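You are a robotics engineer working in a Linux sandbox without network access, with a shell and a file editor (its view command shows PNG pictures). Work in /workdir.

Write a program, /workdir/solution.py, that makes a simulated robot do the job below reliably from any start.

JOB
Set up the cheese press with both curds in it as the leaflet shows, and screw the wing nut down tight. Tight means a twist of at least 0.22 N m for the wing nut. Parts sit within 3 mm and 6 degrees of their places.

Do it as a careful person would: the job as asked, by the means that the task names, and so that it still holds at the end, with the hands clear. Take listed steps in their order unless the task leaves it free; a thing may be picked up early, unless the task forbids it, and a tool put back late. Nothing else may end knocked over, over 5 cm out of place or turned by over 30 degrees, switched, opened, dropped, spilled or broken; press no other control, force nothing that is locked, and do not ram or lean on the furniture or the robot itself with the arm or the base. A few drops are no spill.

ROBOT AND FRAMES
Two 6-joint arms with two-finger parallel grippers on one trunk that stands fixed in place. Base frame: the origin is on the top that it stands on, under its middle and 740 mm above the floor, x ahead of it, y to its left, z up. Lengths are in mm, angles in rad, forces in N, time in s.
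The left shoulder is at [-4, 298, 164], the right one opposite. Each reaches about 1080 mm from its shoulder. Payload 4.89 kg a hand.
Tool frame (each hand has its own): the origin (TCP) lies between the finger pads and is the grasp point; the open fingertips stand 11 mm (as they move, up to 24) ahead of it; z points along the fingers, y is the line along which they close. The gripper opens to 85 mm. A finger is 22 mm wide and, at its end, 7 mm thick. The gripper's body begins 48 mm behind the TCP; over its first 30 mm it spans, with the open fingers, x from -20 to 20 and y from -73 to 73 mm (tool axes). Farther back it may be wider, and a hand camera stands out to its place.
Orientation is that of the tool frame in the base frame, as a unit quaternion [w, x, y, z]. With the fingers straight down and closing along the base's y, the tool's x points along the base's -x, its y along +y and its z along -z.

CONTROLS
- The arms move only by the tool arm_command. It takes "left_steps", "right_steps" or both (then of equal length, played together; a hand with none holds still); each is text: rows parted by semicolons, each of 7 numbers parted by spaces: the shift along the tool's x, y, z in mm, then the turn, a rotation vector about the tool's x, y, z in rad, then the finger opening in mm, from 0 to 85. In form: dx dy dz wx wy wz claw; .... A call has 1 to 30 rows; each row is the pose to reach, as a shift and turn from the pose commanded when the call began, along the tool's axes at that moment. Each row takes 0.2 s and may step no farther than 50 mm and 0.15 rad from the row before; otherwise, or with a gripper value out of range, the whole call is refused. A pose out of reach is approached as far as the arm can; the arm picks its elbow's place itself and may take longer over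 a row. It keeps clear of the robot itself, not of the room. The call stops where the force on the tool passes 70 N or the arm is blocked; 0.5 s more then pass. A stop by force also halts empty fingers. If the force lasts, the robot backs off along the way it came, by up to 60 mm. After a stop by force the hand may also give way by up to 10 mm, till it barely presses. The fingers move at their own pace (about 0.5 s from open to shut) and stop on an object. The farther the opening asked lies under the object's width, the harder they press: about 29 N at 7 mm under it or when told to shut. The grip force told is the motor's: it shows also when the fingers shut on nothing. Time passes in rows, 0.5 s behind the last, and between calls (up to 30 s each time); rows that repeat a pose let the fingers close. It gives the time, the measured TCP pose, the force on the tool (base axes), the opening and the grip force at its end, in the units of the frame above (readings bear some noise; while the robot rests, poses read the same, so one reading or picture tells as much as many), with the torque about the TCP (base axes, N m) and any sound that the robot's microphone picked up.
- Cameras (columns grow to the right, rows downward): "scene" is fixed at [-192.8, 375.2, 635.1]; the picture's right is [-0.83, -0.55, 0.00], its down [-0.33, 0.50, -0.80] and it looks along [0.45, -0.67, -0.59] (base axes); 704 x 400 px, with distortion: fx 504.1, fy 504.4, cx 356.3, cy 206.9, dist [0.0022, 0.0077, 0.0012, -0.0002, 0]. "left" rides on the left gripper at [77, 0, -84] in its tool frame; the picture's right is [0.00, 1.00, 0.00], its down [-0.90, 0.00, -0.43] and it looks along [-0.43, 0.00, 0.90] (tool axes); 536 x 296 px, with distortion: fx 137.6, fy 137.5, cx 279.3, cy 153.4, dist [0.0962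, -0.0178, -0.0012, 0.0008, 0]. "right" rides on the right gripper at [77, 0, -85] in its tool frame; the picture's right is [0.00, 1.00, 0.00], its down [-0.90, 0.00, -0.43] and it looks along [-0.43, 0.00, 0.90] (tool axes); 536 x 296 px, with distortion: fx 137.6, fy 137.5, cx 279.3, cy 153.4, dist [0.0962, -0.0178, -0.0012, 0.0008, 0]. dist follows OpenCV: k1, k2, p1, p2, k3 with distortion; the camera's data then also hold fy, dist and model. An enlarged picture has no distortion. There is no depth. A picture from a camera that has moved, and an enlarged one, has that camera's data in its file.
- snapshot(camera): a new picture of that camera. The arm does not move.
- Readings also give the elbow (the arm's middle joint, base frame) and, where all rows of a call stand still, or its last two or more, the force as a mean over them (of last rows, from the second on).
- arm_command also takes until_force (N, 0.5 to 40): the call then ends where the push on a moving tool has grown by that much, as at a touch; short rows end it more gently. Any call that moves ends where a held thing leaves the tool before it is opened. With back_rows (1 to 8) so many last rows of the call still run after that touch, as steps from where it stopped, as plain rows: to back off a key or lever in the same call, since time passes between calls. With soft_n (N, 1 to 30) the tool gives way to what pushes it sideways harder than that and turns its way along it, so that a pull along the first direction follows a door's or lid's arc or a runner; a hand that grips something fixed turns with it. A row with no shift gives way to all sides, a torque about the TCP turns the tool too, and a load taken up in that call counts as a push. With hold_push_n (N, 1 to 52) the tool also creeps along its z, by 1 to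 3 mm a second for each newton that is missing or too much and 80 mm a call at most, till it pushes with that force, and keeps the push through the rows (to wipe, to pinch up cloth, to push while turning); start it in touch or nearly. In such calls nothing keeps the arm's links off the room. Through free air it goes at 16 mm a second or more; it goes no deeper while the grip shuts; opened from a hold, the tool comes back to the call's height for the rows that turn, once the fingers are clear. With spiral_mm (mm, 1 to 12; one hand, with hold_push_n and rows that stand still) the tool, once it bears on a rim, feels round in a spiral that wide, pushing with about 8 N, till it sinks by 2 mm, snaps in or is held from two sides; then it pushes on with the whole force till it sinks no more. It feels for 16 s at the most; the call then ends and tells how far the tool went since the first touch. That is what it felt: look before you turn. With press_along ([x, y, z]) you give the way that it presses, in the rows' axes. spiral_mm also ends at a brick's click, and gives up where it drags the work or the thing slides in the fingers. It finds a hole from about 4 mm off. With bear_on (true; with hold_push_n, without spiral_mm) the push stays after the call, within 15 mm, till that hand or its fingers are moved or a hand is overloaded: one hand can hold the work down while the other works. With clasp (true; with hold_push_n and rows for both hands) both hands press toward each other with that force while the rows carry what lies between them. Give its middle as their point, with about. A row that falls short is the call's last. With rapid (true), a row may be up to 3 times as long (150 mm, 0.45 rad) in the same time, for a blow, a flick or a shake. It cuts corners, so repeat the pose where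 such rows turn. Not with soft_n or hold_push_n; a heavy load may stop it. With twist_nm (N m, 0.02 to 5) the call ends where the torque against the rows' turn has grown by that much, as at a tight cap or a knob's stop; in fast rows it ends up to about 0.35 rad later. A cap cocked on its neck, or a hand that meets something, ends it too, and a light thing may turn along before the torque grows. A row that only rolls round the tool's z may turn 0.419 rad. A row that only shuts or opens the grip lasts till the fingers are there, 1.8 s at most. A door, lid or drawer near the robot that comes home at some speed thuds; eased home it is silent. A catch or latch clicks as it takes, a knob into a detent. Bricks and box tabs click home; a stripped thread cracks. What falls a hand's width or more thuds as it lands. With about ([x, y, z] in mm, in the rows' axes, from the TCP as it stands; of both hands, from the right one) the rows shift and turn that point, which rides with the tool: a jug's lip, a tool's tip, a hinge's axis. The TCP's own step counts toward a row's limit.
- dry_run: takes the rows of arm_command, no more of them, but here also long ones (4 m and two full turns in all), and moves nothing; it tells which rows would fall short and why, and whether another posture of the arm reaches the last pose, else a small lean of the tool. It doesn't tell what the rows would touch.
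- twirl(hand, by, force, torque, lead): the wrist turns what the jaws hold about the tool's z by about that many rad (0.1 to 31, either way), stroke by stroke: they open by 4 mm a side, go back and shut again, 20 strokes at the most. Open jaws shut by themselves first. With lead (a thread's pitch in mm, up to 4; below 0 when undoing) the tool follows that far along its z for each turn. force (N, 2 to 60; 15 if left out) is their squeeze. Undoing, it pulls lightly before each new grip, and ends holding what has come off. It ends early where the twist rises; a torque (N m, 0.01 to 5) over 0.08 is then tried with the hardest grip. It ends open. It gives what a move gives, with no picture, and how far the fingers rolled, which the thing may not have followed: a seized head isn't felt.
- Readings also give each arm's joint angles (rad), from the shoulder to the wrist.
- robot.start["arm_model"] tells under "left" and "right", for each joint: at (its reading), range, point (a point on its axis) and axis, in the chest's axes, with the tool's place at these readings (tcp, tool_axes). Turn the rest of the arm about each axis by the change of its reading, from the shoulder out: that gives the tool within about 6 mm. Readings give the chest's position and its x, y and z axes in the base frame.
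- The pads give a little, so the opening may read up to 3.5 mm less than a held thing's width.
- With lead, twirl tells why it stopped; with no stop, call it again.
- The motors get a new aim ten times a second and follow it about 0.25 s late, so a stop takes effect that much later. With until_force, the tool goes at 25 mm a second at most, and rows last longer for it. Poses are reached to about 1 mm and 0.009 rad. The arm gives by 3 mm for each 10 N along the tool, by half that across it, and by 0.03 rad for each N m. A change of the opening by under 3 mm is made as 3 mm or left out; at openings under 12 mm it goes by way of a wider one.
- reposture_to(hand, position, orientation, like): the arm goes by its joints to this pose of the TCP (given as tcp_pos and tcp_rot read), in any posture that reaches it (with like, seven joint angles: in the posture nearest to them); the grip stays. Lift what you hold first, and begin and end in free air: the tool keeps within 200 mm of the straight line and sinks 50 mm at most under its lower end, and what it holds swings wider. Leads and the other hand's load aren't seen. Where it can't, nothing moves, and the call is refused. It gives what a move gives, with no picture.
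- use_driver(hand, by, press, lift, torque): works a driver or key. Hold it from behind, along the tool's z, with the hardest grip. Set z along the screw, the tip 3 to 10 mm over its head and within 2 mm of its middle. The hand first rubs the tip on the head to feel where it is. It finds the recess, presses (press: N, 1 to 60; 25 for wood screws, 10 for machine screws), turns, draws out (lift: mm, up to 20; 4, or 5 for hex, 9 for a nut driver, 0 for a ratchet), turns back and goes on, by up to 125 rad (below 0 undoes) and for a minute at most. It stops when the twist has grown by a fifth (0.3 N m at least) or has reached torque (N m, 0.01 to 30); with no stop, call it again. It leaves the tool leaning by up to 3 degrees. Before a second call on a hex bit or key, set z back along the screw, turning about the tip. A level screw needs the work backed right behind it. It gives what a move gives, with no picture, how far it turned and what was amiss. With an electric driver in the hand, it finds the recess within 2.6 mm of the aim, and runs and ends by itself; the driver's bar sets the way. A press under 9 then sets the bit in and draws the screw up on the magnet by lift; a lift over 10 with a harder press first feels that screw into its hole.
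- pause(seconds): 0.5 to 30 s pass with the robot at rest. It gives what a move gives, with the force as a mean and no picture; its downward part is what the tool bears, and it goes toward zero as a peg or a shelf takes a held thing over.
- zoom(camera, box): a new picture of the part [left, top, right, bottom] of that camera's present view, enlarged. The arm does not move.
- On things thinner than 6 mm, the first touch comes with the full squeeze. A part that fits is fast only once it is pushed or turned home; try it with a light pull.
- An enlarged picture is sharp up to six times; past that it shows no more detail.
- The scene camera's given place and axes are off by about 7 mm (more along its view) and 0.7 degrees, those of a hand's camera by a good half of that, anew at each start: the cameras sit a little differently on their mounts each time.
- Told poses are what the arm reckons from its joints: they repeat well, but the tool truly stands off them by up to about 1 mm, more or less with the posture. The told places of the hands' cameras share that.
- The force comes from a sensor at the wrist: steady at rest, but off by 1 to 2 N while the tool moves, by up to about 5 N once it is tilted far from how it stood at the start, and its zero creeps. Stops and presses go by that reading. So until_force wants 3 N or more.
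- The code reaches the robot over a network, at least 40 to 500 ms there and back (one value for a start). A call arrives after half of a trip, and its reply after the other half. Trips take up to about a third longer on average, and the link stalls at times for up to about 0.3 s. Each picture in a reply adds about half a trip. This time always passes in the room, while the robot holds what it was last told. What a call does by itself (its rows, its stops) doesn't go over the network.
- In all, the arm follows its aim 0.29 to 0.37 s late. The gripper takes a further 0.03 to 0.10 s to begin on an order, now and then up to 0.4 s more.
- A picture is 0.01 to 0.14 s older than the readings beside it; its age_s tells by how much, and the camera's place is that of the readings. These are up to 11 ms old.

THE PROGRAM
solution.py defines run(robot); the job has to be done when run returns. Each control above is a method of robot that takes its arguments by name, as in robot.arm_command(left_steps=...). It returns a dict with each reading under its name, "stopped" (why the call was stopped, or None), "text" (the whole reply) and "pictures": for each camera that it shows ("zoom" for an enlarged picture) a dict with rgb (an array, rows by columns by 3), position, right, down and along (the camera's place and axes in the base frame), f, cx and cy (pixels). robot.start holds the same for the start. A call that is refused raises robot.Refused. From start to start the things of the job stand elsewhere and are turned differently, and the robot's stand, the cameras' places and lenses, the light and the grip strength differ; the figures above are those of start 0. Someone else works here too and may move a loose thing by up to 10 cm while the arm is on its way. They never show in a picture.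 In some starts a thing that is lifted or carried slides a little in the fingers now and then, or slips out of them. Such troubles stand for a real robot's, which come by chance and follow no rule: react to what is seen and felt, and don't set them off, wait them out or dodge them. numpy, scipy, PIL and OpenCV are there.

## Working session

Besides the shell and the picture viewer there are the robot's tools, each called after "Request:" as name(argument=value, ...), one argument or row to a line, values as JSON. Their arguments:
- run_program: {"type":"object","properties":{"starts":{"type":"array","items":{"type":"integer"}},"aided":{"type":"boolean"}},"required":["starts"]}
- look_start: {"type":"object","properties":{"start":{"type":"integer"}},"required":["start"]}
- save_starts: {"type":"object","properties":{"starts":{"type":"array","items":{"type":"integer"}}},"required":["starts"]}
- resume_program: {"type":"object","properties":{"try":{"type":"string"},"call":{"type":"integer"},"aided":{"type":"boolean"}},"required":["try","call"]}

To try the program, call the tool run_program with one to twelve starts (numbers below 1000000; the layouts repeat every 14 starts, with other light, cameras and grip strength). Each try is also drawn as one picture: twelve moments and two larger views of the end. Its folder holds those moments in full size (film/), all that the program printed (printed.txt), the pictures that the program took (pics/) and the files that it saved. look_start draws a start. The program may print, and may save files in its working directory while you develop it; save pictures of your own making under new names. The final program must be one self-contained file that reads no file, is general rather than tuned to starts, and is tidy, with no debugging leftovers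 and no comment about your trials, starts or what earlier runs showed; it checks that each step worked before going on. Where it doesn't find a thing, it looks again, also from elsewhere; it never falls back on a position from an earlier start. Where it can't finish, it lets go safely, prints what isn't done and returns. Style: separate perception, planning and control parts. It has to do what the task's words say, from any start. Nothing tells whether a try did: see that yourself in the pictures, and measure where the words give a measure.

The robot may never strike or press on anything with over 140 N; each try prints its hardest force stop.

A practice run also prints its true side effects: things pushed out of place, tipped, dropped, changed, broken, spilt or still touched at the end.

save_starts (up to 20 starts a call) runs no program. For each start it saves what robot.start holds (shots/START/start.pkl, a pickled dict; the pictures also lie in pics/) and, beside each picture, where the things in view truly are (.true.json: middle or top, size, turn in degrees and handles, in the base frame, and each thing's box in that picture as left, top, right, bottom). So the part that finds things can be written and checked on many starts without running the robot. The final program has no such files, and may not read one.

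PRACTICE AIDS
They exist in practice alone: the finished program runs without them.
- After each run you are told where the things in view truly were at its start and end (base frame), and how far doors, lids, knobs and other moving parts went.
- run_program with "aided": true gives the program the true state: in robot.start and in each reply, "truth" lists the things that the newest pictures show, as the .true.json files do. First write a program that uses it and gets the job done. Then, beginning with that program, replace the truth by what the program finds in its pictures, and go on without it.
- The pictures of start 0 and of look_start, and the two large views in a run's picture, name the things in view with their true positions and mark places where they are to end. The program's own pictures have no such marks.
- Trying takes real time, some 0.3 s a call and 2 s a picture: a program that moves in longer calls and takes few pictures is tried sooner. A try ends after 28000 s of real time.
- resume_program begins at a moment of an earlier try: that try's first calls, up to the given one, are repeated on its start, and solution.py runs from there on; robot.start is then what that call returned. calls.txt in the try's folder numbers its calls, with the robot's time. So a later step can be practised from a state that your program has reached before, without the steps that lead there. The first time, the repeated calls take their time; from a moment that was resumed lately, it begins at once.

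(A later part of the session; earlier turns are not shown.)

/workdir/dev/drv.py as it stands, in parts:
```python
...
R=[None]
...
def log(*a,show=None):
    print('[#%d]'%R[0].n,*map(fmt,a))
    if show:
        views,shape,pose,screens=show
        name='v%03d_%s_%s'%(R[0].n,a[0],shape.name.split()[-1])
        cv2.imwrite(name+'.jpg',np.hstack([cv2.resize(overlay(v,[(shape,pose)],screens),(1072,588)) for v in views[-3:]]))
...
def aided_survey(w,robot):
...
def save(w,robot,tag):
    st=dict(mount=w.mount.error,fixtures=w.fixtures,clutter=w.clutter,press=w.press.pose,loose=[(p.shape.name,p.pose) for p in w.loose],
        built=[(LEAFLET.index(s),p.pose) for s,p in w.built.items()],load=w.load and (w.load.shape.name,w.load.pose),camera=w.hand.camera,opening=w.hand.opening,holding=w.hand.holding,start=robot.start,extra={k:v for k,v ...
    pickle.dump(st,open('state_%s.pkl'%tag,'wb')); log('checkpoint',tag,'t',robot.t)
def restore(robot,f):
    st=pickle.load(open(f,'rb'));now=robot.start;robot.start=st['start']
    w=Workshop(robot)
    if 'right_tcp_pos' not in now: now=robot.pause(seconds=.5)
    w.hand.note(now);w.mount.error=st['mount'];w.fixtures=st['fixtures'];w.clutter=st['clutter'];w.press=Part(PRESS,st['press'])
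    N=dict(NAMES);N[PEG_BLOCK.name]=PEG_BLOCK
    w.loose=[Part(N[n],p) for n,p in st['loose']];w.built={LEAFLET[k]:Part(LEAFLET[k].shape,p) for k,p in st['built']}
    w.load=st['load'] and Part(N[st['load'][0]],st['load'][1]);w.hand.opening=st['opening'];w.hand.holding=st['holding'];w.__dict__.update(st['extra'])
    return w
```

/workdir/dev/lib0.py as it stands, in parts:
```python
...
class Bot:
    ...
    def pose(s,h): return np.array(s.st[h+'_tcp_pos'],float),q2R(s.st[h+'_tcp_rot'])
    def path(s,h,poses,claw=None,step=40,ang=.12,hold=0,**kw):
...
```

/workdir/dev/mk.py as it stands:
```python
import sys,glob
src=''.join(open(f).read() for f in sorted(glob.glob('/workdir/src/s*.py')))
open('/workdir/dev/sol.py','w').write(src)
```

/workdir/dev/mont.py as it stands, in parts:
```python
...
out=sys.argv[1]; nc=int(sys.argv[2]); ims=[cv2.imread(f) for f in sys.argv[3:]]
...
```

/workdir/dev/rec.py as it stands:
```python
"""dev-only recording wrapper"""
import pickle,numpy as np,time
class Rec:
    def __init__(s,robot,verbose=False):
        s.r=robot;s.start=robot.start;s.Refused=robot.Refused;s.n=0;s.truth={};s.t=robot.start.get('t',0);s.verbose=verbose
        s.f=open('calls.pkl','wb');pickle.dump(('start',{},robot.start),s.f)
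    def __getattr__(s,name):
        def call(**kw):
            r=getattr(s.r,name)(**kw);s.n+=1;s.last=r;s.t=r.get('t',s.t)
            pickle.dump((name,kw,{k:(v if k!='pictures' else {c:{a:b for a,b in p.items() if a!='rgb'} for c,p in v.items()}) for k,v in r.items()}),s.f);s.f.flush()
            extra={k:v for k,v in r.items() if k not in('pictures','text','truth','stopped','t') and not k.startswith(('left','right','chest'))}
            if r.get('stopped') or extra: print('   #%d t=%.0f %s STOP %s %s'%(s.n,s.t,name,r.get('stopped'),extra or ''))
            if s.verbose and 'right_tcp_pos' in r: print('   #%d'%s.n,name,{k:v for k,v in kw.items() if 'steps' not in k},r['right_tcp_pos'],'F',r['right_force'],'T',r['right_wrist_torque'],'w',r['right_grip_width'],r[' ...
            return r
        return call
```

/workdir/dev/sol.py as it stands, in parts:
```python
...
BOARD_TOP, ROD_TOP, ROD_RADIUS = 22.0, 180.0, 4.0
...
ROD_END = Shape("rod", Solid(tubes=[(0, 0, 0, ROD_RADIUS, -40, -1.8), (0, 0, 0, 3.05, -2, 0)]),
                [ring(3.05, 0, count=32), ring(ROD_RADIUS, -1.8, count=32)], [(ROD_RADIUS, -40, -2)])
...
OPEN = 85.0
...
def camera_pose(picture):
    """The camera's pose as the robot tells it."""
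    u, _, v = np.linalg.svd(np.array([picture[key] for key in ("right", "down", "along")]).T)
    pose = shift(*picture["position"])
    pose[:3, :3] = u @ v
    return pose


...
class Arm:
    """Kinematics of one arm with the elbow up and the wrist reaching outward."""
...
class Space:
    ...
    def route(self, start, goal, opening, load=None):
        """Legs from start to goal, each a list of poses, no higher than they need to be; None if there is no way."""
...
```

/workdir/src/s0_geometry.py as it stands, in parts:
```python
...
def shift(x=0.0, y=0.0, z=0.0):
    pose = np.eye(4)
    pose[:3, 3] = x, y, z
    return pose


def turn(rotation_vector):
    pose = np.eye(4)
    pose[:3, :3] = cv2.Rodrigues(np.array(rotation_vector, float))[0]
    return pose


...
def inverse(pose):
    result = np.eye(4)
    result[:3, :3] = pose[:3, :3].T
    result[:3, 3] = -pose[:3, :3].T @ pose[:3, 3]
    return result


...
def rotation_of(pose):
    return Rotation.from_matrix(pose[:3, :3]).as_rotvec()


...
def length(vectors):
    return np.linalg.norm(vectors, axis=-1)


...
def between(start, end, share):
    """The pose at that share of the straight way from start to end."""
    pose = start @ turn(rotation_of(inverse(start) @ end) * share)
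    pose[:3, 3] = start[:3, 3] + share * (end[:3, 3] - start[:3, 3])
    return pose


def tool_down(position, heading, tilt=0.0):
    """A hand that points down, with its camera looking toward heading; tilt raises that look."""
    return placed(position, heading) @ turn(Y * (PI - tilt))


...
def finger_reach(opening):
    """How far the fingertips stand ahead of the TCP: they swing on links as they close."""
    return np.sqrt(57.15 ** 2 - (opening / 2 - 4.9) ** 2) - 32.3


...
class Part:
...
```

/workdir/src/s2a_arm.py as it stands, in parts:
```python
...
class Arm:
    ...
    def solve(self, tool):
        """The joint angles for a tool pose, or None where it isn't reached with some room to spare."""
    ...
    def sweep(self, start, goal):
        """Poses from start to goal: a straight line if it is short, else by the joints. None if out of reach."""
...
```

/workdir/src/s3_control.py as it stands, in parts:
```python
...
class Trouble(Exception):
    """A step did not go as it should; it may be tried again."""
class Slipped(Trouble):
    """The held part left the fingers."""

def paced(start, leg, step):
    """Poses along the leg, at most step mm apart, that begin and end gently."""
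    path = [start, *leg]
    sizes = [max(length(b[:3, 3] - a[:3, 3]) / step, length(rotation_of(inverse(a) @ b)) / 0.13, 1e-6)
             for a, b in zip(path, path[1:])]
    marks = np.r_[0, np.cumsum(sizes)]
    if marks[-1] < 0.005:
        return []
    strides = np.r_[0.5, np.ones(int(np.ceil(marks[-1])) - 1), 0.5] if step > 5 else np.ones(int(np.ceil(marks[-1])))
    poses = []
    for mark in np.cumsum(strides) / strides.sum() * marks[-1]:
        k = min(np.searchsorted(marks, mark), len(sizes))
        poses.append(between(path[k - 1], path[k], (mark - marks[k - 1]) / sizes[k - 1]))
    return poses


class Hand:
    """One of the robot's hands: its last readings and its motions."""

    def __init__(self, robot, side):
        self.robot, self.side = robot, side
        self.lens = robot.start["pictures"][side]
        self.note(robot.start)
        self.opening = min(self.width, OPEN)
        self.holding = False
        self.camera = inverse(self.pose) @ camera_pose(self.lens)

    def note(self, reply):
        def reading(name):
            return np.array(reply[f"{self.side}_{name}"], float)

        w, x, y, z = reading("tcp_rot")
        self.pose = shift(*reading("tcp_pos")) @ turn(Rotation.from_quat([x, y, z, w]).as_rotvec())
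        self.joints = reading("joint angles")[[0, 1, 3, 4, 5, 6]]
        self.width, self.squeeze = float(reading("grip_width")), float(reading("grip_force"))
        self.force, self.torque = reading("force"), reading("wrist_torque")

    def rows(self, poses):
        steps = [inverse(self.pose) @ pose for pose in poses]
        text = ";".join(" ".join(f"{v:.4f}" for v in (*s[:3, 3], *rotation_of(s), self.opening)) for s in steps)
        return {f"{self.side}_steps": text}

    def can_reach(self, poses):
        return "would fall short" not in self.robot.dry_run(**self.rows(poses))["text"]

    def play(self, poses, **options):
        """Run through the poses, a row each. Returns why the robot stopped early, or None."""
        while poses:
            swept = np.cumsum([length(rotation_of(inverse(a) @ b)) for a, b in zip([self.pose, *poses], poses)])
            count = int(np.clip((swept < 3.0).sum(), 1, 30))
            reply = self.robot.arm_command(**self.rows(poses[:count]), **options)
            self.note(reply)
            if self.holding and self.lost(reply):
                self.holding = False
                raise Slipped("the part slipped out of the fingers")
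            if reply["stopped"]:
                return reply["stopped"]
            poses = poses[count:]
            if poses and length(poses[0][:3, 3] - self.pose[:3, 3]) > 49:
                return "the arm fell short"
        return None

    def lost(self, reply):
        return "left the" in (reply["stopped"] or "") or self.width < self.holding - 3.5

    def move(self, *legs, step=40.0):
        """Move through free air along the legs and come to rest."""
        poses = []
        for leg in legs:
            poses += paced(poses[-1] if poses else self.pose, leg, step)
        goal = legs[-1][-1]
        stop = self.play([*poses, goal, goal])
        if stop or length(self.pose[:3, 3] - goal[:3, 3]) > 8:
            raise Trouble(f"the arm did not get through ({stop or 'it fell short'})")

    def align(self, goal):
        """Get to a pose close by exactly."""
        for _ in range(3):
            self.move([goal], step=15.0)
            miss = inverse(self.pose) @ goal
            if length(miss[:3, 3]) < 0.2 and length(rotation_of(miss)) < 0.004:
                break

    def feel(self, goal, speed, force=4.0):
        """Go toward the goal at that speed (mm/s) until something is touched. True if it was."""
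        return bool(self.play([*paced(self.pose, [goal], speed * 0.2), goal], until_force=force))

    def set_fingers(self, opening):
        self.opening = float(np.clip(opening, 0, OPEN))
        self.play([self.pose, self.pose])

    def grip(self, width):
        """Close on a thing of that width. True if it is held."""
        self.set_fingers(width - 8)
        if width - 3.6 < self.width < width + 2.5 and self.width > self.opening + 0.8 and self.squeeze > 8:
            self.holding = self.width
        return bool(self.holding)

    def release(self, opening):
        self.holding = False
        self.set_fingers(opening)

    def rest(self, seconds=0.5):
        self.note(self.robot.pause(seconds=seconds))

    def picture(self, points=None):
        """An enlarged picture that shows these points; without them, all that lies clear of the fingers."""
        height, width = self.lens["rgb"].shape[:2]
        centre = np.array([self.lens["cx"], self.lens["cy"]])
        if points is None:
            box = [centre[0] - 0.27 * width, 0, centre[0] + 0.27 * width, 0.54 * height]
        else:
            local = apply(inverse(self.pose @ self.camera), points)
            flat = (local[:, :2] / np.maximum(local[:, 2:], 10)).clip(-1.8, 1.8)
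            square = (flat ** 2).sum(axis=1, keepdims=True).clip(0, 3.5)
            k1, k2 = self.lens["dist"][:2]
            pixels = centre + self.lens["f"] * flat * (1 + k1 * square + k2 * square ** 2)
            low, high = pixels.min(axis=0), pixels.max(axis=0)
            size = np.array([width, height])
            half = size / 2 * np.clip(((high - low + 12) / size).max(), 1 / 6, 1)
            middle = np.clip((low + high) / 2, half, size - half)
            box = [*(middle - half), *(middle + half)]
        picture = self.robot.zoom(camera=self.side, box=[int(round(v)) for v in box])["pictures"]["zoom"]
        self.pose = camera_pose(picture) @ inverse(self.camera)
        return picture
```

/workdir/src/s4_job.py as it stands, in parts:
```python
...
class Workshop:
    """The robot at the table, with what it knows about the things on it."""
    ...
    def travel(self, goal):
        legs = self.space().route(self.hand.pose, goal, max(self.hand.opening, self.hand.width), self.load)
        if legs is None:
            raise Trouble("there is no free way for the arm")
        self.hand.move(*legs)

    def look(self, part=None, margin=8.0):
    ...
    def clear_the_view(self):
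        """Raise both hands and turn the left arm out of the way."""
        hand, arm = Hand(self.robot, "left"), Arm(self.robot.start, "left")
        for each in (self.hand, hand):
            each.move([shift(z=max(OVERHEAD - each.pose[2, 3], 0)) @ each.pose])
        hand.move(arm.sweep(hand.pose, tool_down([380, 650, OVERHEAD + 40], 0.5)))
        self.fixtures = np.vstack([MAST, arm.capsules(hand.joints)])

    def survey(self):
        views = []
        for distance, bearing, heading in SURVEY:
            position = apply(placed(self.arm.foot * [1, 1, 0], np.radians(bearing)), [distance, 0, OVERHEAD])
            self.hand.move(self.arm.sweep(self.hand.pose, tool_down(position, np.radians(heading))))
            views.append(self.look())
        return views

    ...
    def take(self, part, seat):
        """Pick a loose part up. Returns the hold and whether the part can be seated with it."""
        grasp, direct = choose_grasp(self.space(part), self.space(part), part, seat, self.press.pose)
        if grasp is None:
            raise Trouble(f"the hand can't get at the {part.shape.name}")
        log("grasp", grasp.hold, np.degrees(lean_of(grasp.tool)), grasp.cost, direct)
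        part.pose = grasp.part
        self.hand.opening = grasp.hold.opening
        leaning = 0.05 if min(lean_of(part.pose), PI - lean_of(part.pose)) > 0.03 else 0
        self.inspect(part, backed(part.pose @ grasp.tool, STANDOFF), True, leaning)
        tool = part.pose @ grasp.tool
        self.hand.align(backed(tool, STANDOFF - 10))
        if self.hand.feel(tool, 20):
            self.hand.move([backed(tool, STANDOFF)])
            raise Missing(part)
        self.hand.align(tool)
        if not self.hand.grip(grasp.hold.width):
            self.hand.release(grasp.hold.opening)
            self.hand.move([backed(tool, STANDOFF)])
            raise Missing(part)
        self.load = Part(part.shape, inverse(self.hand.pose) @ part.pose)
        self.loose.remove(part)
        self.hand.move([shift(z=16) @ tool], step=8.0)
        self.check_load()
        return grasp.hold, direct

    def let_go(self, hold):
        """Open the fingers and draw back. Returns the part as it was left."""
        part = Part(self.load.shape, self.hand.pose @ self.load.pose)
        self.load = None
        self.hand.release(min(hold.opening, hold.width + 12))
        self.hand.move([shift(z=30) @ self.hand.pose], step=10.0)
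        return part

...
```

```bash
cd /workdir; python3 - <<'E'
s=open('dev/rec.py').read()
a=s.index("            extra=");b=s.index("            if s.verbose")
s=s[:a]+"""            if r.get('stopped') and 'changed by as much' not in r['stopped']: print('   #%d t=%.0f %s STOP %s'%(s.n,s.t,name,r.get('stopped')))
"""+s[b:]
open('dev/rec.py','w').write(s)
E
cat > dev/calls.py <<'E'
import pickle,sys,numpy as np
def load(d):
    f=open(d+'/calls.pkl','rb');out=[]
    while True:
        try: out.append(pickle.load(f))
        except EOFError: return out
if __name__=='__main__':
    C=load(sys.argv[1]);a,b=int(sys.argv[2]),int(sys.argv[3])
    for k,(n,kw,r) in list(enumerate(C))[a:b+1]:
        if 'right_tcp_pos' in r:
            rows=kw.get('right_steps','').split(';')
            print(k,n[:5],'t%.1f'%r['t'],len(rows),'last',' '.join('%.3g'%float(v) for v in rows[-1].split()),{x:y for x,y in kw.items() if 'steps' not in x} or '',r['right_tcp_pos'],'F',r['right_force'],'T',r['right_wrist_torque'],'w',r['right_grip_width'],r['right_grip_force'],(r['stopped'] or '')[:int(sys.argv[4]) if len(sys.argv)>4 else 18])
E
python3 dev/calls.py runs/008_start9 32 58; cd runs/008_start9; ls; tail -5 calls.txt; python3 ../../dev/mont.py a 1 v035* v049* ;  python3 ../../dev/mont.py b 2 v045* v052* v050*; cat ../../dev/mont.py
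```

```text
32 arm_c t62.6 19 last 321 37.6 301 0.0002 -0.0009 -2.08 16  [266.7, -100.9, 78.6] F [0.5, -0.4, 0.3] T [0.06, 0.06, 0.01] w 16.3 0.1 
34 arm_c t64.9 6 last 70.4 75.3 -0.593 -0.0034 0.0037 0.0048 16  [189.8, -170.1, 78.9] F [0.6, 0.3, 0.0] T [-0.05, 0.08, -0.01] w 16.3 0.0 
36 arm_c t67.1 4 last -0.0234 0.778 11 -0.0023 -0.0012 0.0036 16  [189.7, -170.1, 67.8] F [0.0, -0.2, 0.7] T [0.02, -0.01, 0.01] w 16.3 0.1 
37 arm_c t68.7 4 last -0.662 1.34 -0.217 -0.0014 -0.0014 -0.0063 16  [188.2, -169.7, 67.8] F [0.3, -0.4, 0.3] T [0.05, 0.04, 0.0] w 16.3 0.0 
38 arm_c t70.4 4 last -0.308 -0.176 -0.215 0.0028 -0 -0.0007 16  [188.2, -169.7, 67.8] F [0.1, -0.6, 0.3] T [0.08, 0.0, 0.01] w 16.3 0.0 
39 arm_c t73.3 10 last -0.31 -0.275 34.8 0.0028 -0 -0.0007 16 {'until_force': 4.0} [188.4, -169.1, 34.0] F [0.4, 0.0, 2.0] T [0.01, -0.01, 0.01] w 16.3 0.2 
40 arm_c t74.9 4 last 0.292 0.0128 0.987 -0.0043 -0.0042 0.0008 16  [188.7, -169.2, 34.0] F [-0.6, -2.1, 6.7] T [0.01, -0.06, -0.01] w 16.3 0.1 
41 arm_c t76.6 4 last 0.204 0.311 0.986 0 -0 -0.0007 16  [188.7, -169.2, 34.0] F [-0.4, -1.9, 7.0] T [-0.01, -0.03, -0.01] w 16.3 0.1 
42 arm_c t78.3 4 last 0.204 0.311 0.986 0 -0 -0.0007 16  [188.6, -169.2, 33.8] F [0.6, -0.8, 12.0] T [0.04, -0.1, 0.01] w 16.3 0.6 
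43 arm_c t79.8 2 last 0 0 0 0 0 0 0  [188.2, -169.3, 34.0] F [-1.5, -3.6, 13.0] T [0.06, 0.03, -0.04] w 2.9 30.1 
44 arm_c t81.6 5 last 0.0072 -0.143 -15 0.0029 0.0056 -0.0007 0  [188.0, -169.6, 45.7] F [0.2, -0.1, -1.8] T [0.05, 0.09, -0.01] w 3.2 30.7 
46 arm_c t86.5 16 last -89.3 -220 -184 0.0372 -0.0181 0.0646 0  [410.0, -84.9, 229.0] F [-0.4, 0.1, -1.6] T [0.03, 0.02, 0.02] w 3.2 30.5 
48 arm_c t88.9 6 last 105 0.534 -2.03 -0.0035 0.0031 0.0053 0  [399.5, -190.0, 229.7] F [-0.1, 0.3, -1.7] T [0.0, 0.05, 0.01] w 3.2 30.6 
51 arm_c t92.5 10 last -34.5 74.8 2.9 0.0005 -0.0002 -0.0035 0  [328.8, -148.6, 224.1] F [-0.1, 0.3, -0.9] T [0.01, 0.03, 0.01] w 3.2 30.4 
53 arm_c t94.6 4 last 0.402 0.882 7.44 0.0133 0.0256 -0.0002 0  [328.5, -148.6, 216.7] F [0.3, -0.1, -1.7] T [0.06, 0.09, 0.02] w 3.2 30.1 
54 arm_c t96.2 4 last -0.848 1.1 -0.453 -0.0021 -0.0043 0.0006 0  [327.5, -148.2, 217.4] F [0.1, -0.4, -1.8] T [0.1, 0.06, 0.02] w 3.2 30.1 
55 arm_c t97.9 4 last -0.549 0.106 0.302 -0.0021 -0.0043 0.0006 0  [326.6, -147.4, 216.7] F [0.3, 0.1, -1.8] T [0.04, 0.09, 0.02] w 3.2 30.6 
56 arm_c t101.2 12 last 0.149 -0.35 10.6 -0.0016 0.007 0.0003 0 {'until_force': 4.0} [327.6, -147.4, 206.4] F [-0.3, -0.1, -1.7] T [0.06, 0.01, 0.02] w 3.2 30.3 
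57 arm_c t107.9 29 last -0.823 6.68 139 0.001 0.0012 0.0005 0 {'until_force': 4.0} [327.2, -147.6, 67.6] F [0.8, 0.3, -0.6] T [-0.01, 0.07, 0.03] w 3.2 29.7 
58 arm_c t111.1 18 last -0.103 0.515 16.5 0.001 0.0012 0.0005 0 {'until_force': 4.0} [327.2, -148.1, 58.1] F [1.4, 0.4, 0.2] T [-0.1, 0.05, 0.03] w 3.2 31.0 stopped in row 13 
calls.pkl
calls.txt
film
film.png
pics
printed.txt
solution.py
state_survey.pkl
survey.pkl
v035_refit_pan.jpg
v045_load_pan.jpg
v049_refit_rod.jpg
v050_refit_base.jpg
v052_load_pan.jpg
54 96.2 s arm_command
55 97.9 s arm_command
56 101.2 s arm_command
57 107.9 s arm_command
58 111.1 s arm_command
import sys,cv2,numpy as np
out=sys.argv[1]; nc=int(sys.argv[2]); ims=[cv2.imread(f) for f in sys.argv[3:]]
H=max(i.shape[0] for i in ims);W=max(i.shape[1] for i in ims)
nr=-(-len(ims)//nc); M=np.zeros((nr*H,nc*W,3),np.uint8)
for k,i in enumerate(ims): M[k//nc*H:k//nc*H+i.shape[0],k%nc*W:k%nc*W+i.shape[1]]=i
if M.shape[1]>1700: M=cv2.resize(M,None,fx=1700/M.shape[1],fy=1700/M.shape[1],interpolation=cv2.INTER_AREA)
cv2.imwrite('/workdir/dev/'+out+'.png',M)
```

```bash
cd /workdir/dev; mv a a.png 2>/dev/null; python3 -c "
import cv2,numpy as np
a=cv2.imread('a.png');b=cv2.imread('b.png');cv2.imwrite('c.png',np.vstack([a,b]))"
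```

```text
(no output)
```

View /workdir/dev/c.png

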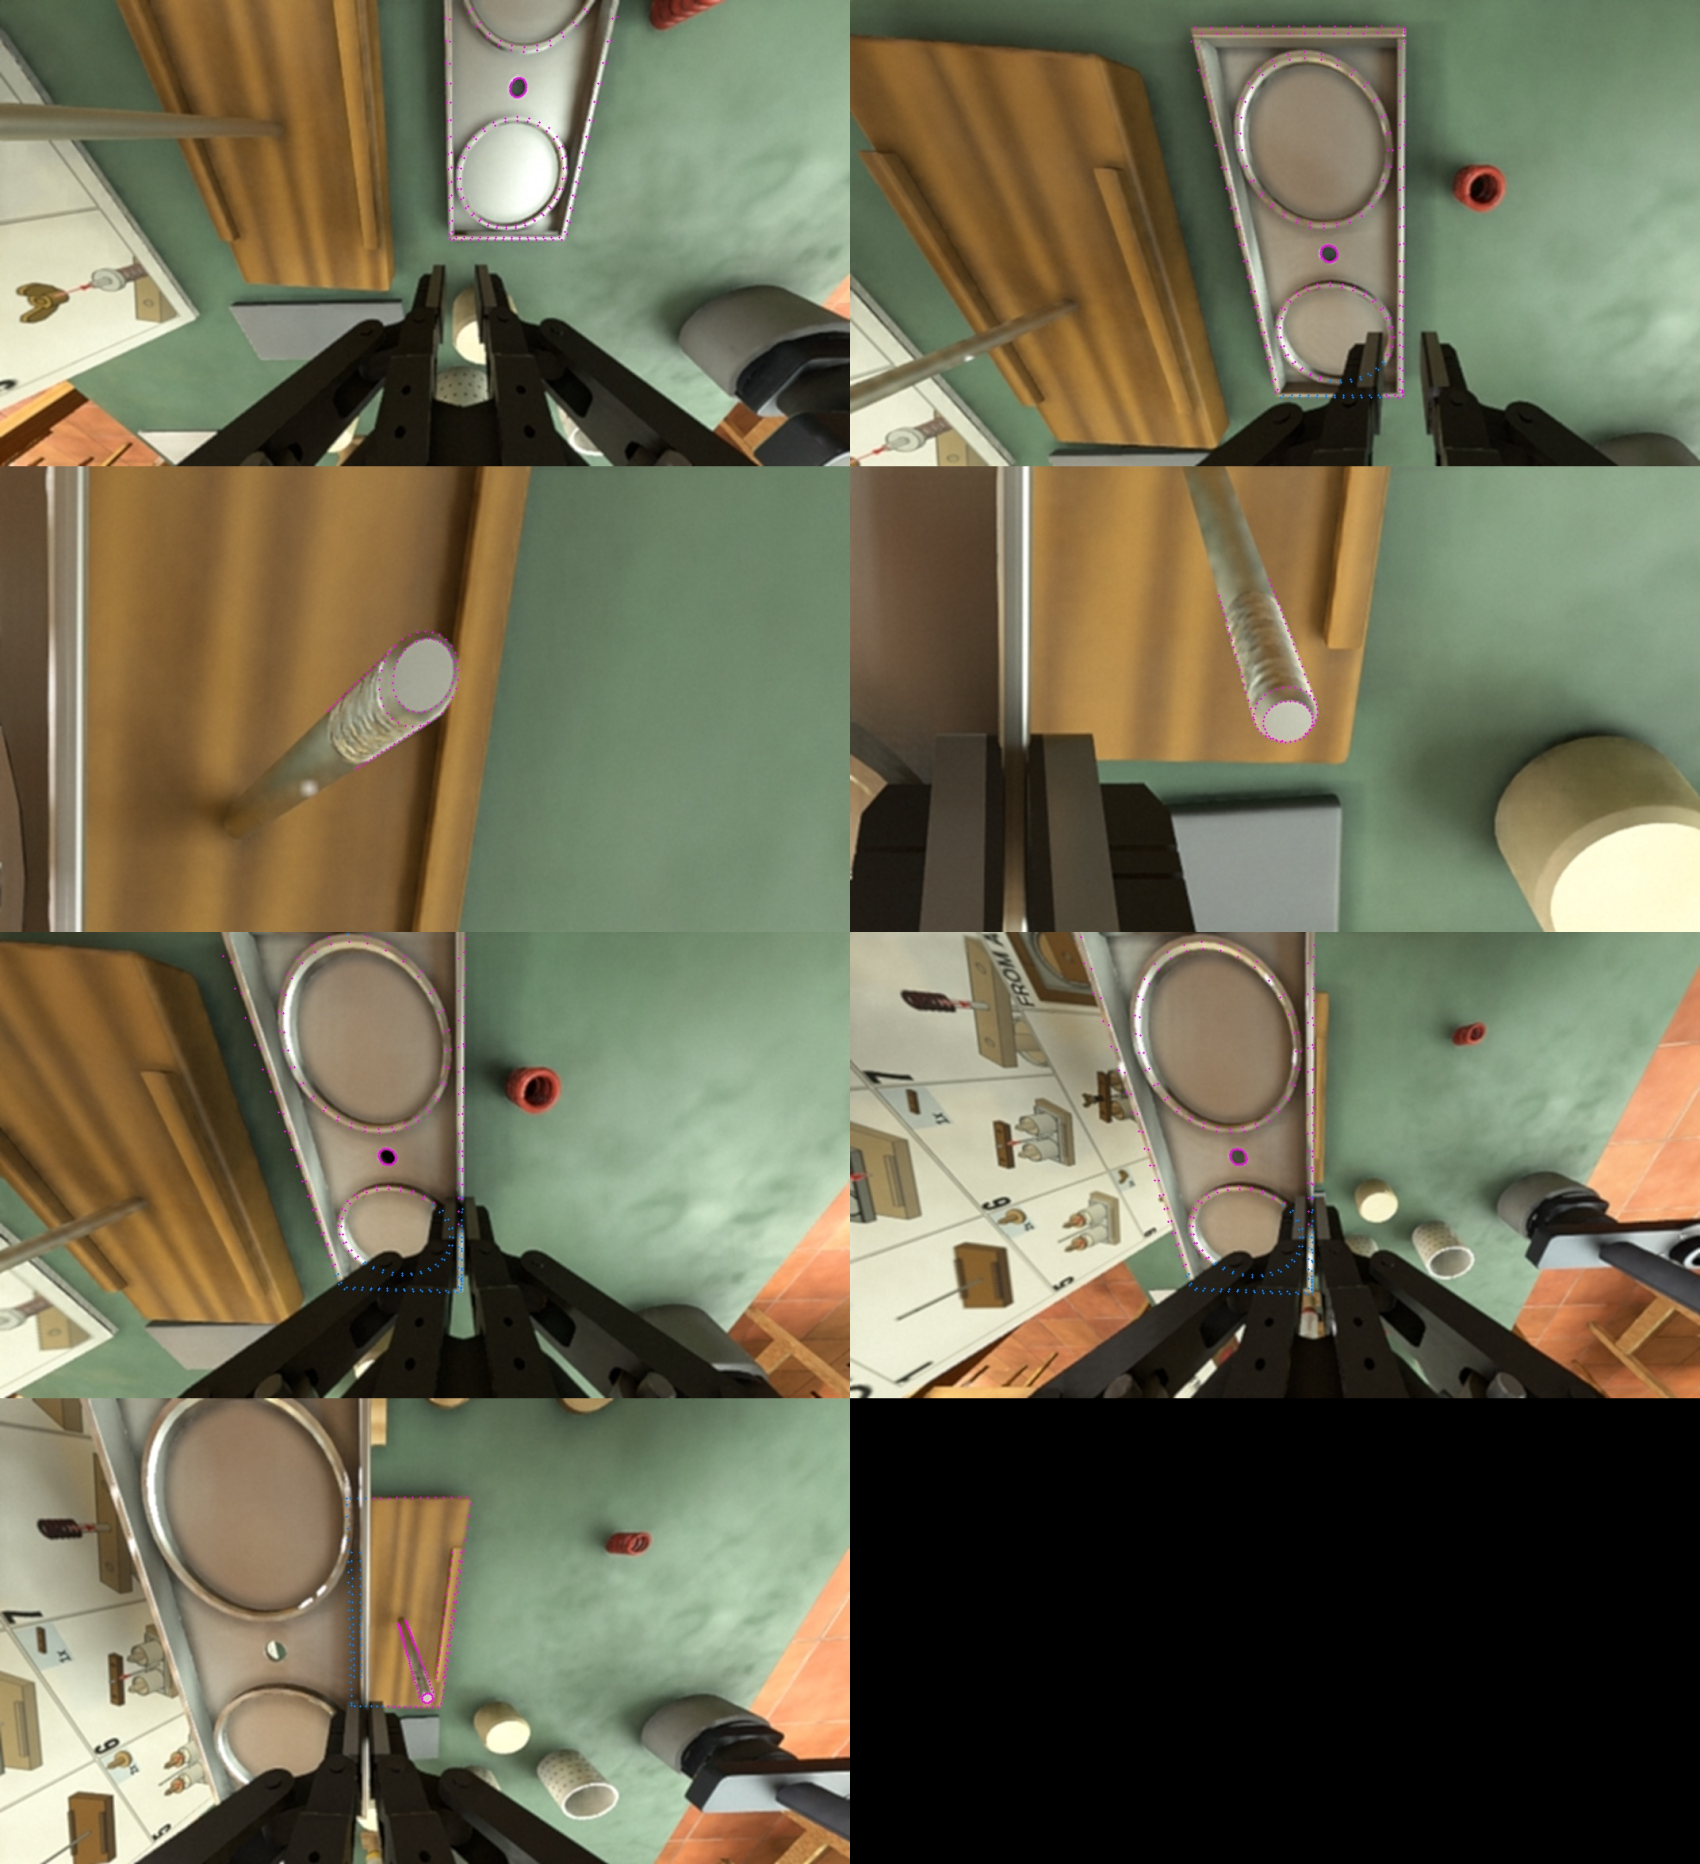

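```bash
cd /workdir/dev; cat > t6.py <<'E'
from viz import *
from calls import load
import sys
C=load(sys.argv[1]);st=C[0][2];arm=Arm(st,'right')
def P(r):
    w,x,y,z=r['right_tcp_rot'];return shift(*r['right_tcp_pos'])@turn(Rotation.from_quat([x,y,z,w]).as_rotvec())
cmd=P(st);prev=cmd
np.set_printoptions(precision=1)
for k,(n,kw,r) in enumerate(C):
    if 'right_steps' in kw and n=='arm_command':
        v=np.array(kw['right_steps'].split(';')[-1].split(),float);prev=cmd;cmd=cmd@shift(*v[:3])@turn(v[3:6]);m=P(r)
        if r['stopped']: break
        print(k,'pos',(m-cmd)[:3,3],'rot',rotation_of(m@inverse(cmd))*1000,'dq',(arm.solve(m)-arm.solve(cmd))*1000,'moved',(arm.solve(cmd)-arm.solve(prev))*1000)
E
python3 t6.py ../runs/008_start9; python3 -c "
from calls import load
C=load('../runs/008_start9');print(C[57][2]['text']);print(C[50][2]['pictures'])"
```

```text
1 pos [-0.3 -0.1  0.1] rot [0. 0. 0.] dq [-0.5 -0.7  0.3 -0.4  0.  -0.5] moved [   0.     4.3 -101.2  -96.9    0.     0. ]
4 pos [-0.7  0.4  0.1] rot [-1.4 -2.4  2.2] dq [-4.  -3.4  1.9  0.2 -2.3 -6.3] moved [-1039.4  -299.7   204.5   -95.1     0.   1578.6]
6 pos [-0.5  0.2 -0.3] rot [ 2.2  1.1 -5.2] dq [-1.2 -0.1  0.1 -2.4 -0.7  4. ] moved [614.8   5.8  -2.3   3.9   0.3  93.2]
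8 pos [ 0.1  0.3 -0.5] rot [ 1.6  0.7 -1.3] dq [ 0.1  0.6  0.4 -0.4 -1.   1.4] moved [ 309.3  371.5 -270.6  103.9    1.2 -220.4]
10 pos [-0.4  0.2  0. ] rot [-0.4  1.9  0. ] dq [ 0.5  0.1 -0.7 -2.2  1.1  0.5] moved [ 134.7  245.  -260.8  -17.3   -0.6 -910. ]
12 pos [-0.3  0.3 -0.3] rot [0.3 3.  0.4] dq [ 0.5  1.3 -1.8 -3.5  0.3  0.2] moved [ 195.1  153.3 -194.   -39.6   -1.2 1070.1]
14 pos [-0.4 -0.2  0.1] rot [-3.  0. -5.] dq [ 0.8 -0.6  0.4 -0.6  3.   5.8] moved [ 320.9   55.8  -77.   -20.6    0.4 -725.1]
16 pos [ 0.6 -0.2 -0.1] rot [-2.1 -2.2 -5.9] dq [ 0.3  0.7 -0.6  0.9  3.   6.2] moved [ 435.1  176.8 -267.8  -91.    -2.7   80.2]
18 pos [ 0.3 -0.1 -0.1] rot [-0.1 -3.3  3. ] dq [ 0.4 -1.1  2.5  3.9  2.1 -2.6] moved [ 108.1 -286.8  416.2  126.     0.1  107. ]
20 pos [-0.2 -0.  -0.1] rot [6.1 2.5 0.5] dq [-2.2 -3.2  4.8  5.1 -5.6 -2.6] moved [ 291.5 -147.8  178.5   28.3   -0.3  299. ]
22 pos [-0.1 -0.   0.2] rot [ 0.2  1.1 -1.6] dq [-0.4  0.3 -1.  -1.6 -0.8  1.2] moved [-387.6 -196.3  202.2    7.4    7.8  134.2]
24 pos [-0.3  0.2  0.3] rot [-1.4 -2.3 -0.5] dq [ 3.2  0.7 -1.   0.3  2.6  3.7] moved [ 247.7 -377.9  277.6  -98.    -4.3   72.6]
26 pos [-0.2  0.   0.4] rot [ 3.  -1.9  3. ] dq [-1.6 -2.5  0.9  1.1 -2.4 -4.6] moved [-526.2    1.2   -1.4   -3.4   -2.7   -3.2]
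28 pos [-0.3 -0.2 -0.1] rot [-0.6  1.9  0.2] dq [-0.   0.5 -0.4 -1.6  1.  -0.2] moved [-519.7   -0.6   -1.3   -0.3    4.5    7.8]
30 pos [ 0.  -0.  -0.4] rot [-0.7  4.2 -4.3] dq [ 0.4  2.5 -2.5 -4.1  0.8  4.6] moved [ 219.7  376.4 -272.4  108.2   -3.4 -654. ]
32 pos [-0.4  0.6  0.2] rot [1.8 2.  1.4] dq [ 0.2 -0.2 -0.7 -1.5 -2.7 -1.1] moved [  656.5    -5.5   845.2   840.      3.  -1419.1]
34 pos [-0.5  0.1  0.3] rot [ 1.2 -2.8  3.3] dq [ 2.3 -3.1  1.3  1.2  0.6 -1. ] moved [ -38.  -325.9  215.8 -115.     0.9  -33.2]
36 pos [0.1 0.1 0.2] rot [-0.  -2.3 -1.6] dq [ 1.4 -0.5  0.   1.4  1.3  3. ] moved [-0.5 30.4 20.7 49.9 -2.3  3.1]
37 pos [-0.1 -0.2  0. ] rot [-0.   0.6 -2.2] dq [-0.8 -0.7  0.1 -1.1 -0.3  1.4] moved [ 3.4 -1.3 -0.2 -1.8 -2.  -2.9]
38 pos [-0.2 -0.5 -0.2] rot [ 0.   3.4 -2.9] dq [-2.9 -1.   0.2 -3.6 -2.  -0.1] moved [ 2.2  0.3 -0.1  2.5  1.6  1.5]
39 pos [-0.3 -0.2  0.8] rot [-4.2 -0.8 -2.2] dq [ 4.  -2.  -2.6 -6.4  3.9  6.2] moved [  1.9 126.7  58.4 187.4   1.6   1.2]
40 pos [-0.   0.   1.8] rot [-4.2 -0.8 -2.8] dq [  4.   -4.9  -4.9 -11.5   4.    6.8] moved [-6.7  0.8  3.   2.8 -5.9 -5.9]
41 pos [0.3 0.2 2.8] rot [-4.2 -0.8 -3.5] dq [  3.9  -7.8  -7.1 -16.6   4.    7.4] moved [ 0.1  2.9  2.2  5.2  0.  -0.6]
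42 pos [0.5 0.4 3.6] rot [-1.4 -3.7 -2.8] dq [  3.4 -12.1  -6.2 -16.1   3.3   6.2] moved [ 0.1  3.   2.2  5.2  0.  -0.6]
43 pos [0.1 0.3 3.8] rot [ 1.5  1.9 -4.2] dq [ -1.5 -15.3  -6.4 -22.4  -2.3   2.7] moved [0. 0. 0. 0. 0. 0.]
44 pos [-0.3  0.1  0.4] rot [-1.4  2.  -4.9] dq [ 0.8 -0.6 -2.2 -5.2  0.   5.7] moved [  5.5 -57.  -26.  -83.9   6.2   4.8]
46 pos [ 0.5 -0.3 -0.1] rot [ 1.9 -1.8  3. ] dq [-1.6 -0.8  1.8  3.5 -1.1 -4.6] moved [-115.7  255.2 -746.9 -450.2    3.5  -51.3]
48 pos [-0.5 -0.4  0.5] rot [ 0.6 -1.1 -0.1] dq [-0.9 -2.7  1.1 -0.4 -0.3 -0.8] moved [-225.5 -191.4  160.6  -34.9   -7.9 -220. ]
51 pos [ 0.1 -0.1 -0.1] rot [ 0.6 -0.5 -3.6] dq [-0.5 -0.4  0.9  1.1 -0.2  3.1] moved [173.4 -75.5  66.2  -8.9   6.7 169.8]
53 pos [ 0.4  0.1 -0.1] rot [-3.  -1.  -3.3] dq [ 2.   2.3 -1.4  0.2  3.3  5.2] moved [20.1 12.4 11.4 21.9 29.6 19.9]
54 pos [ 0.5 -0.4  0.2] rot [-7.5 -2.7 -2.9] dq [ 3.8  2.4 -2.4 -1.1  8.1  6.5] moved [ 0.4 -1.8  0.2 -1.2 -4.8  1. ]
55 pos [-0.4 -0.2 -0.1] rot [-0.7 -4.9 -2.3] dq [ 2.  -2.6  3.3  4.7  2.9  4.1] moved [-1.8 -0.1  1.   1.3 -4.8 -1.2]
56 pos [-0.2  0.1  0.2] rot [ 0.6 -4.  -1.8] dq [ 1.3 -2.2  2.2  3.7  1.3  3. ] moved [ 1.9 14.6 17.3 26.8  5.2  2.4]
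57 pos [0.1 0.2 0.7] rot [ 1.9 -3.1 -1.2] dq [ 0.2 -2.4  1.1  2.3 -0.2  1.4] moved [  1.1 236.1 239.6 475.8   1.6   1.6]
t: 107.9
left_tcp_pos: [379.8, 649.9, 419.9]
left_tcp_rot: [-0.001, -0.245, 0.969, 0.0]
left_force: [0.1, 0.0, -0.1]
left_wrist_torque: [0.03, 0.0, 0.02]
left_grip_width: 85.1
left_grip_force: 0.0
left_joint angles: [-0.97, -0.265, 0.0, 1.609, 1.344, 1.573, -0.475]
left_elbow: [2.9, 324.1, 573.8]
right_tcp_pos: [327.2, -147.6, 67.6]
right_tcp_rot: [0.013, -0.674, 0.738, -0.02]
right_force: [0.8, 0.3, -0.6]
right_wrist_torque: [-0.01, 0.07, 0.03]
right_grip_width: 3.2
right_grip_force: 29.7
right_joint angles: [0.457, -0.047, 0.0, 2.424, 2.412, 1.604, -1.023]
right_elbow: [38.9, -421.9, 589.1]
right joints allow a turn about the tool's z of: [4.014, -1.92]
chest position: [0.1, -0.1, 163.9]
chest axes: [[1.0, 0.0, 0.0], [0.0, 1.0, 0.0], [0.0, 0.0, 1.0]]
{'zoom': {'position': array([ 388.7, -267.5,  311.1]), 'right': array([-0.9951,  0.092 , -0.0347]), 'down': array([0.0671, 0.8933, 0.4445]), 'along': array([ 0.0719,  0.4399, -0.8951]), 'f': 176.5, 'cx': 228.2, 'cy': 173.3, 'age_s': 0.034}}
```

```bash
cd /workdir; python3 - <<'E'
c='/workdir/src/s3_control.py'
s=open(c).read()
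a=s.index('class Hand:');b=s.index('    def picture(')
s=s[:a]+'''class Hand:
    """One of the robot's hands. Rows count from its commanded pose, so it keeps track of that as aim."""

    def __init__(self, robot, side):
        self.robot, self.side = robot, side
        self.lens = robot.start["pictures"][side]
        self.note(robot.start)
        self.aim, self.agreed = self.pose, 20
        self.opening = min(self.width, OPEN)
        self.holding = False
        self.camera = inverse(self.pose) @ camera_pose(self.lens)

    def note(self, reply):
        def reading(name):
            return np.array(reply[f"{self.side}_{name}"], float)

        w, x, y, z = reading("tcp_rot")
        self.pose = shift(*reading("tcp_pos")) @ turn(Rotation.from_quat([x, y, z, w]).as_rotvec())
        self.joints = reading("joint angles")[[0, 1, 3, 4, 5, 6]]
        self.width, self.squeeze = float(reading("grip_width")), float(reading("grip_force"))
        self.force, self.torque = reading("force"), reading("wrist_torque")

    def rows(self, poses):
        steps = [inverse(self.aim) @ pose for pose in poses]
        text = ";".join(" ".join(f"{v:.5f}" for v in (*s[:3, 3], *rotation_of(s), self.opening)) for s in steps)
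        return {f"{self.side}_steps": text}

    def can_reach(self, poses):
        return "would fall short" not in self.robot.dry_run(**self.rows(poses))["text"]

    def play(self, poses, **options):
        """Run through the poses, a row each. Returns why the robot stopped early, or None."""
        while poses:
            swept = np.cumsum([length(rotation_of(inverse(a) @ b)) for a, b in zip([self.aim, *poses], poses)])
            count = int(np.clip((swept < 3.0).sum(), 1, 30))
            start, rows, poses = self.aim, poses[:count], poses[count:]
            reply = self.robot.arm_command(**self.rows(rows), **options)
            self.note(reply)
            stop = reply["stopped"]
            self.aim = nearest_on([start, *rows], self.pose) if stop else rows[-1]
            if separation(self.aim, self.pose) > 6:
                self.aim, self.agreed, stop = self.pose, 1, stop or "the arm fell short"
            if self.holding and self.lost(reply):
                self.holding = False
                raise Slipped("the part slipped out of the fingers")
            if stop:
                return stop
        return None

    def lost(self, reply):
        return "left the" in (reply["stopped"] or "") or self.width < self.holding - 3.5

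    def move(self, *legs, step=40.0):
        """Move through free air along the legs and come to rest."""
        poses = []
        for leg in legs:
            poses += paced(poses[-1] if poses else self.aim, leg, step)
        if not poses:
            return
        stop = self.play([*poses, poses[-1], poses[-1]])
        if stop:
            raise Trouble(f"the arm did not get through ({stop})")
        self.agreed += 1
        position = self.aim[:3, 3] + (self.pose - self.aim)[:3, 3] * max(1 / self.agreed, 0.2)
        self.aim = between(self.aim, self.pose, 1 / self.agreed)
        self.aim[:3, 3] = position

    def feel(self, goal, speed, force=4.0):
        """Go toward the goal at that speed (mm/s) until something is touched. True if it was."""
        return bool(self.play([*paced(self.aim, [goal], speed * 0.2), goal], until_force=force))

    def set_fingers(self, opening):
        self.opening = float(np.clip(opening, 0, OPEN))
        self.play([self.aim, self.aim])

    def grip(self, width):
        """Close on a thing of that width. True if it is held."""
        self.set_fingers(width - 8)
        if width - 3.6 < self.width < width + 2.5 and self.width > self.opening + 0.8 and self.squeeze > 8:
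            self.holding = self.width
        return bool(self.holding)

    def release(self, opening):
        self.holding = False
        self.set_fingers(opening)

    def rest(self, seconds=0.5):
        self.note(self.robot.pause(seconds=seconds))

'''+s[b:]
s=s.replace('''def paced(''','''def separation(pose, other):
    """How far two poses are apart, a turn counted at 150 mm from its axis."""
    return np.hypot(length((pose - other)[:3, 3]), 150 * length(rotation_of(inverse(pose) @ other)))


def nearest_on(path, pose):
    """The pose on the path that is nearest to this one."""
    candidates = []
    for a, b in zip(path, path[1:]):
        row, reached = (np.r_[step[:3, 3], 150 * rotation_of(step)] for step in (inverse(a) @ b, inverse(a) @ pose))
        candidates.append(between(a, b, np.clip(row @ reached / (row @ row + 1e-9), 0, 1)))
    return min(candidates, key=lambda candidate: separation(candidate, pose))


def paced(''')
open(c,'w').write(s)
j='/workdir/src/s4_job.py'
s=open(j).read()
s=s.replace("each.pose[2, 3], 0)) @ each.pose","each.aim[2, 3], 0)) @ each.aim").replace("arm.sweep(hand.pose","arm.sweep(hand.aim").replace("sweep(self.hand.pose","sweep(self.hand.aim").replace("route(self.hand.pose","route(self.hand.aim").replace("shift(z=30) @ self.hand.pose","shift(z=30) @ self.hand.aim")
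s=s.replace("        self.hand.align(tool)\n","")
import re
s=re.sub(r"self\.hand\.align\((.*)\)\n",r"self.hand.move([\1], step=15.0)\n",s)
open(j,'w').write(s)
d='/workdir/dev/drv.py'
s=open(d).read()
s=s.replace("opening=w.hand.opening,","aim=w.hand.aim,opening=w.hand.opening,").replace("w.hand.note(now);","w.hand.note(now);w.hand.aim=st['aim'];")
open(d,'w').write(s)
E
python3 dev/mk.py
cat > solution.py <<'E'
import sys; sys.path.insert(0,'/workdir/dev')
from drv import *
def run(robot):
    robot=R[0]=Rec(robot,verbose=False)
    w=Workshop(robot); w.clear_the_view(); aided_survey(w,robot); save(w,robot,'survey')
    h=w.hand; tip=Part(ROD_END,w.press.pose@shift(z=ROD_TOP)); out=[]
    az=np.arctan2(tip.pose[1,3]+420,tip.pose[0,3]-60)
    for hd,tilt,off in [(-150,0,(0,0,60)),(-150,0,(-70,0,50)),(-90,0,(0,0,60)),(-90,.4,(0,0,60)),(-90,-.5,(0,0,60)),(-90,0,(-70,0,50)),(-90,0,(0,0,150)),(0,0,(0,0,60)),(0,0,(-70,0,50)),(0,.5,(0,0,60)),(0,0,(0,70,60)),(0,0,(0,-70,60)),(90,0,(0,0,60)),(90,.4,(0,0,60)),(90,-.5,(0,0,60)),(90,0,(-70,0,50))]:
        T=tool_down(tip.pose[:3,3],az+np.radians(hd),tilt)@shift(off[0]*-1 if 0 else off[0],off[1],-off[2])
        try: w.travel(T)
        except Trouble as e: print(hd,tilt,e); continue
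        v=w.look(tip); out.append((v.rgb,v.told,v.focal,v.centre,h.pose,hd,tilt,off))
    pickle.dump((out,w.mount.error,tip.pose),open('cal.pkl','wb'))
    h.set_fingers(0)
    w.travel(tool_down(tip.pose[:3,3]+[0,0,45],az))
    for k in range(2):
        h.feel(tool_down(tip.pose[:3,3]+[0,0,15],az),3,3); h.rest(); log('rod touch',h.pose[:3,3],h.force,h.width)
        h.move([shift(z=3)@h.aim]); h.rest(); log('free',h.force)
    for o in (0,20,40,60,85):
        h.opening=o; w.travel(tool_down([300,-560+ 0,45],az) if 0 else tool_down([110,-90,45],az+.6))
        h.feel(shift(z=-40)@h.aim,4,3); h.rest(); log('table touch',o,h.pose[:3,3],h.force,h.width,finger_reach(h.width))
        h.move([shift(z=15)@h.aim]); h.rest(); log('free',h.force)
E
```

```text
(no output)
```

Request:
run_program(
  starts=[9],
  aided=true,
)

```text
start 9: the program ran to its end; ended at 202 s after 101 calls; force stops 0; side effects: none; picture: runs/009_start9/film.png
truly, at the start (base frame, mm): press base middle [367.0, -182.0, 90.0], turned -95.0 degrees; whey pan middle [230.0, -200.0, 8.0], turned -92.0 degrees; cheese mould middle [143.0, 61.0, 31.0], turned 161.0 degrees; curd middle [415.0, 109.0, 21.0], turned 141.0 degrees; follower middle [209.0, -366.0, 27.0], turned 158.0 degrees; cheese mould middle [268.0, 84.0, 31.0], turned -83.0 degrees; curd middle [247.0, -32.0, 21.0], turned 67.0 degrees; follower middle [319.0, -381.0, 27.0], turned -79.0 degrees; crossbar middle [346.0, -463.0, 8.0], turned 173.0 degrees; spring middle [153.0, -234.0, 15.0], turned 13.0 degrees; washer middle [448.0, -362.0, 22.0], turned -95.0 degrees; wing nut middle [480.0, -476.0, 11.0], turned 8.0 degrees; peg block middle [422.0, -360.0, 13.0], turned -5.0 degrees; cheese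 pressing frame leaflet middle [612.0, -237.0, 133.0], turned -90.0 degrees; airlock middle [423.0, 215.0, 43.0], turned -90.0 degrees; curd slate middle [398.0, -7.0, 4.0], turned -90.0 degrees
truly, at the end (base frame, mm): press base middle [367.0, -182.0, 90.0], turned -95.0 degrees; whey pan middle [230.0, -200.0, 8.0], turned -92.0 degrees; cheese mould middle [143.0, 61.0, 31.0], turned 161.0 degrees; curd middle [415.0, 109.0, 21.0], turned 141.0 degrees; cheese mould middle [268.0, 84.0, 31.0], turned -83.0 degrees; curd middle [247.0, -32.0, 21.0], turned 67.0 degrees; follower middle [319.0, -381.0, 27.0], turned -79.0 degrees; crossbar middle [346.0, -463.0, 8.0], turned 173.0 degrees; spring middle [153.0, -234.0, 15.0], turned 13.0 degrees; washer middle [448.0, -362.0, 22.0], turned -95.0 degrees; wing nut middle [480.0, -476.0, 11.0], turned 8.0 degrees; curd slate middle [398.0, -7.0, 4.0], turned -90.0 degrees; dust cap middle [218.0, 245.0, 7.0], turned -90.0 degrees; airlock middle [313.0, 215.0, 43.0], turned -90.0 degrees; stoneware flagon middle [343.0, 672.0, 68.0], turned -82.0 degrees; stoneware flagon middle [458.0, 672.0, 68.0], turned -102.0 degrees
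[#31] mount [-0.71  1.61 -0.74] [-2.83 -1.29  4.  ] 0.71
[#31] checkpoint survey t 53.20
[#68] rod touch [ 366.4 -181.6  203.6] [0.3 0.4 0.6] 0.00
[#70] free [-0.1  0.2  0. ]
[#72] rod touch [ 366.1 -181.7  203.6] [ 0.5 -0.1  0.1] 0.00
[#74] free [ 0.4  0.3 -0.3]
[#77] table touch 0 [110.  -89.8  24. ] [ 0.3 -0.1  0.4] 0.00 24.64
[#79] free [ 0.1  0.4 -0.8]
[#82] table touch 20 [110.5 -89.9  24.1] [0.2 0.3 0.3] 19.90 24.63
[#84] free [ 0.2  0.6 -0.6]
[#87] table touch 40 [110.1 -90.5  22.3] [0.4 0.1 0.2] 40.10 22.81
[#89] free [ 0.1  0.2 -0.7]
[#93] table touch 60 [110.3 -90.1  18.7] [0.1 0.3 0.4] 60.00 19.04
[#95] free [ 0.4  0.1 -0.1]
[#99] table touch 85 [110.1 -89.9  10.9] [ 0.  -0.1  0.5] 85.10 10.70
[#101] free [ 0.3  0.2 -0.8]
```

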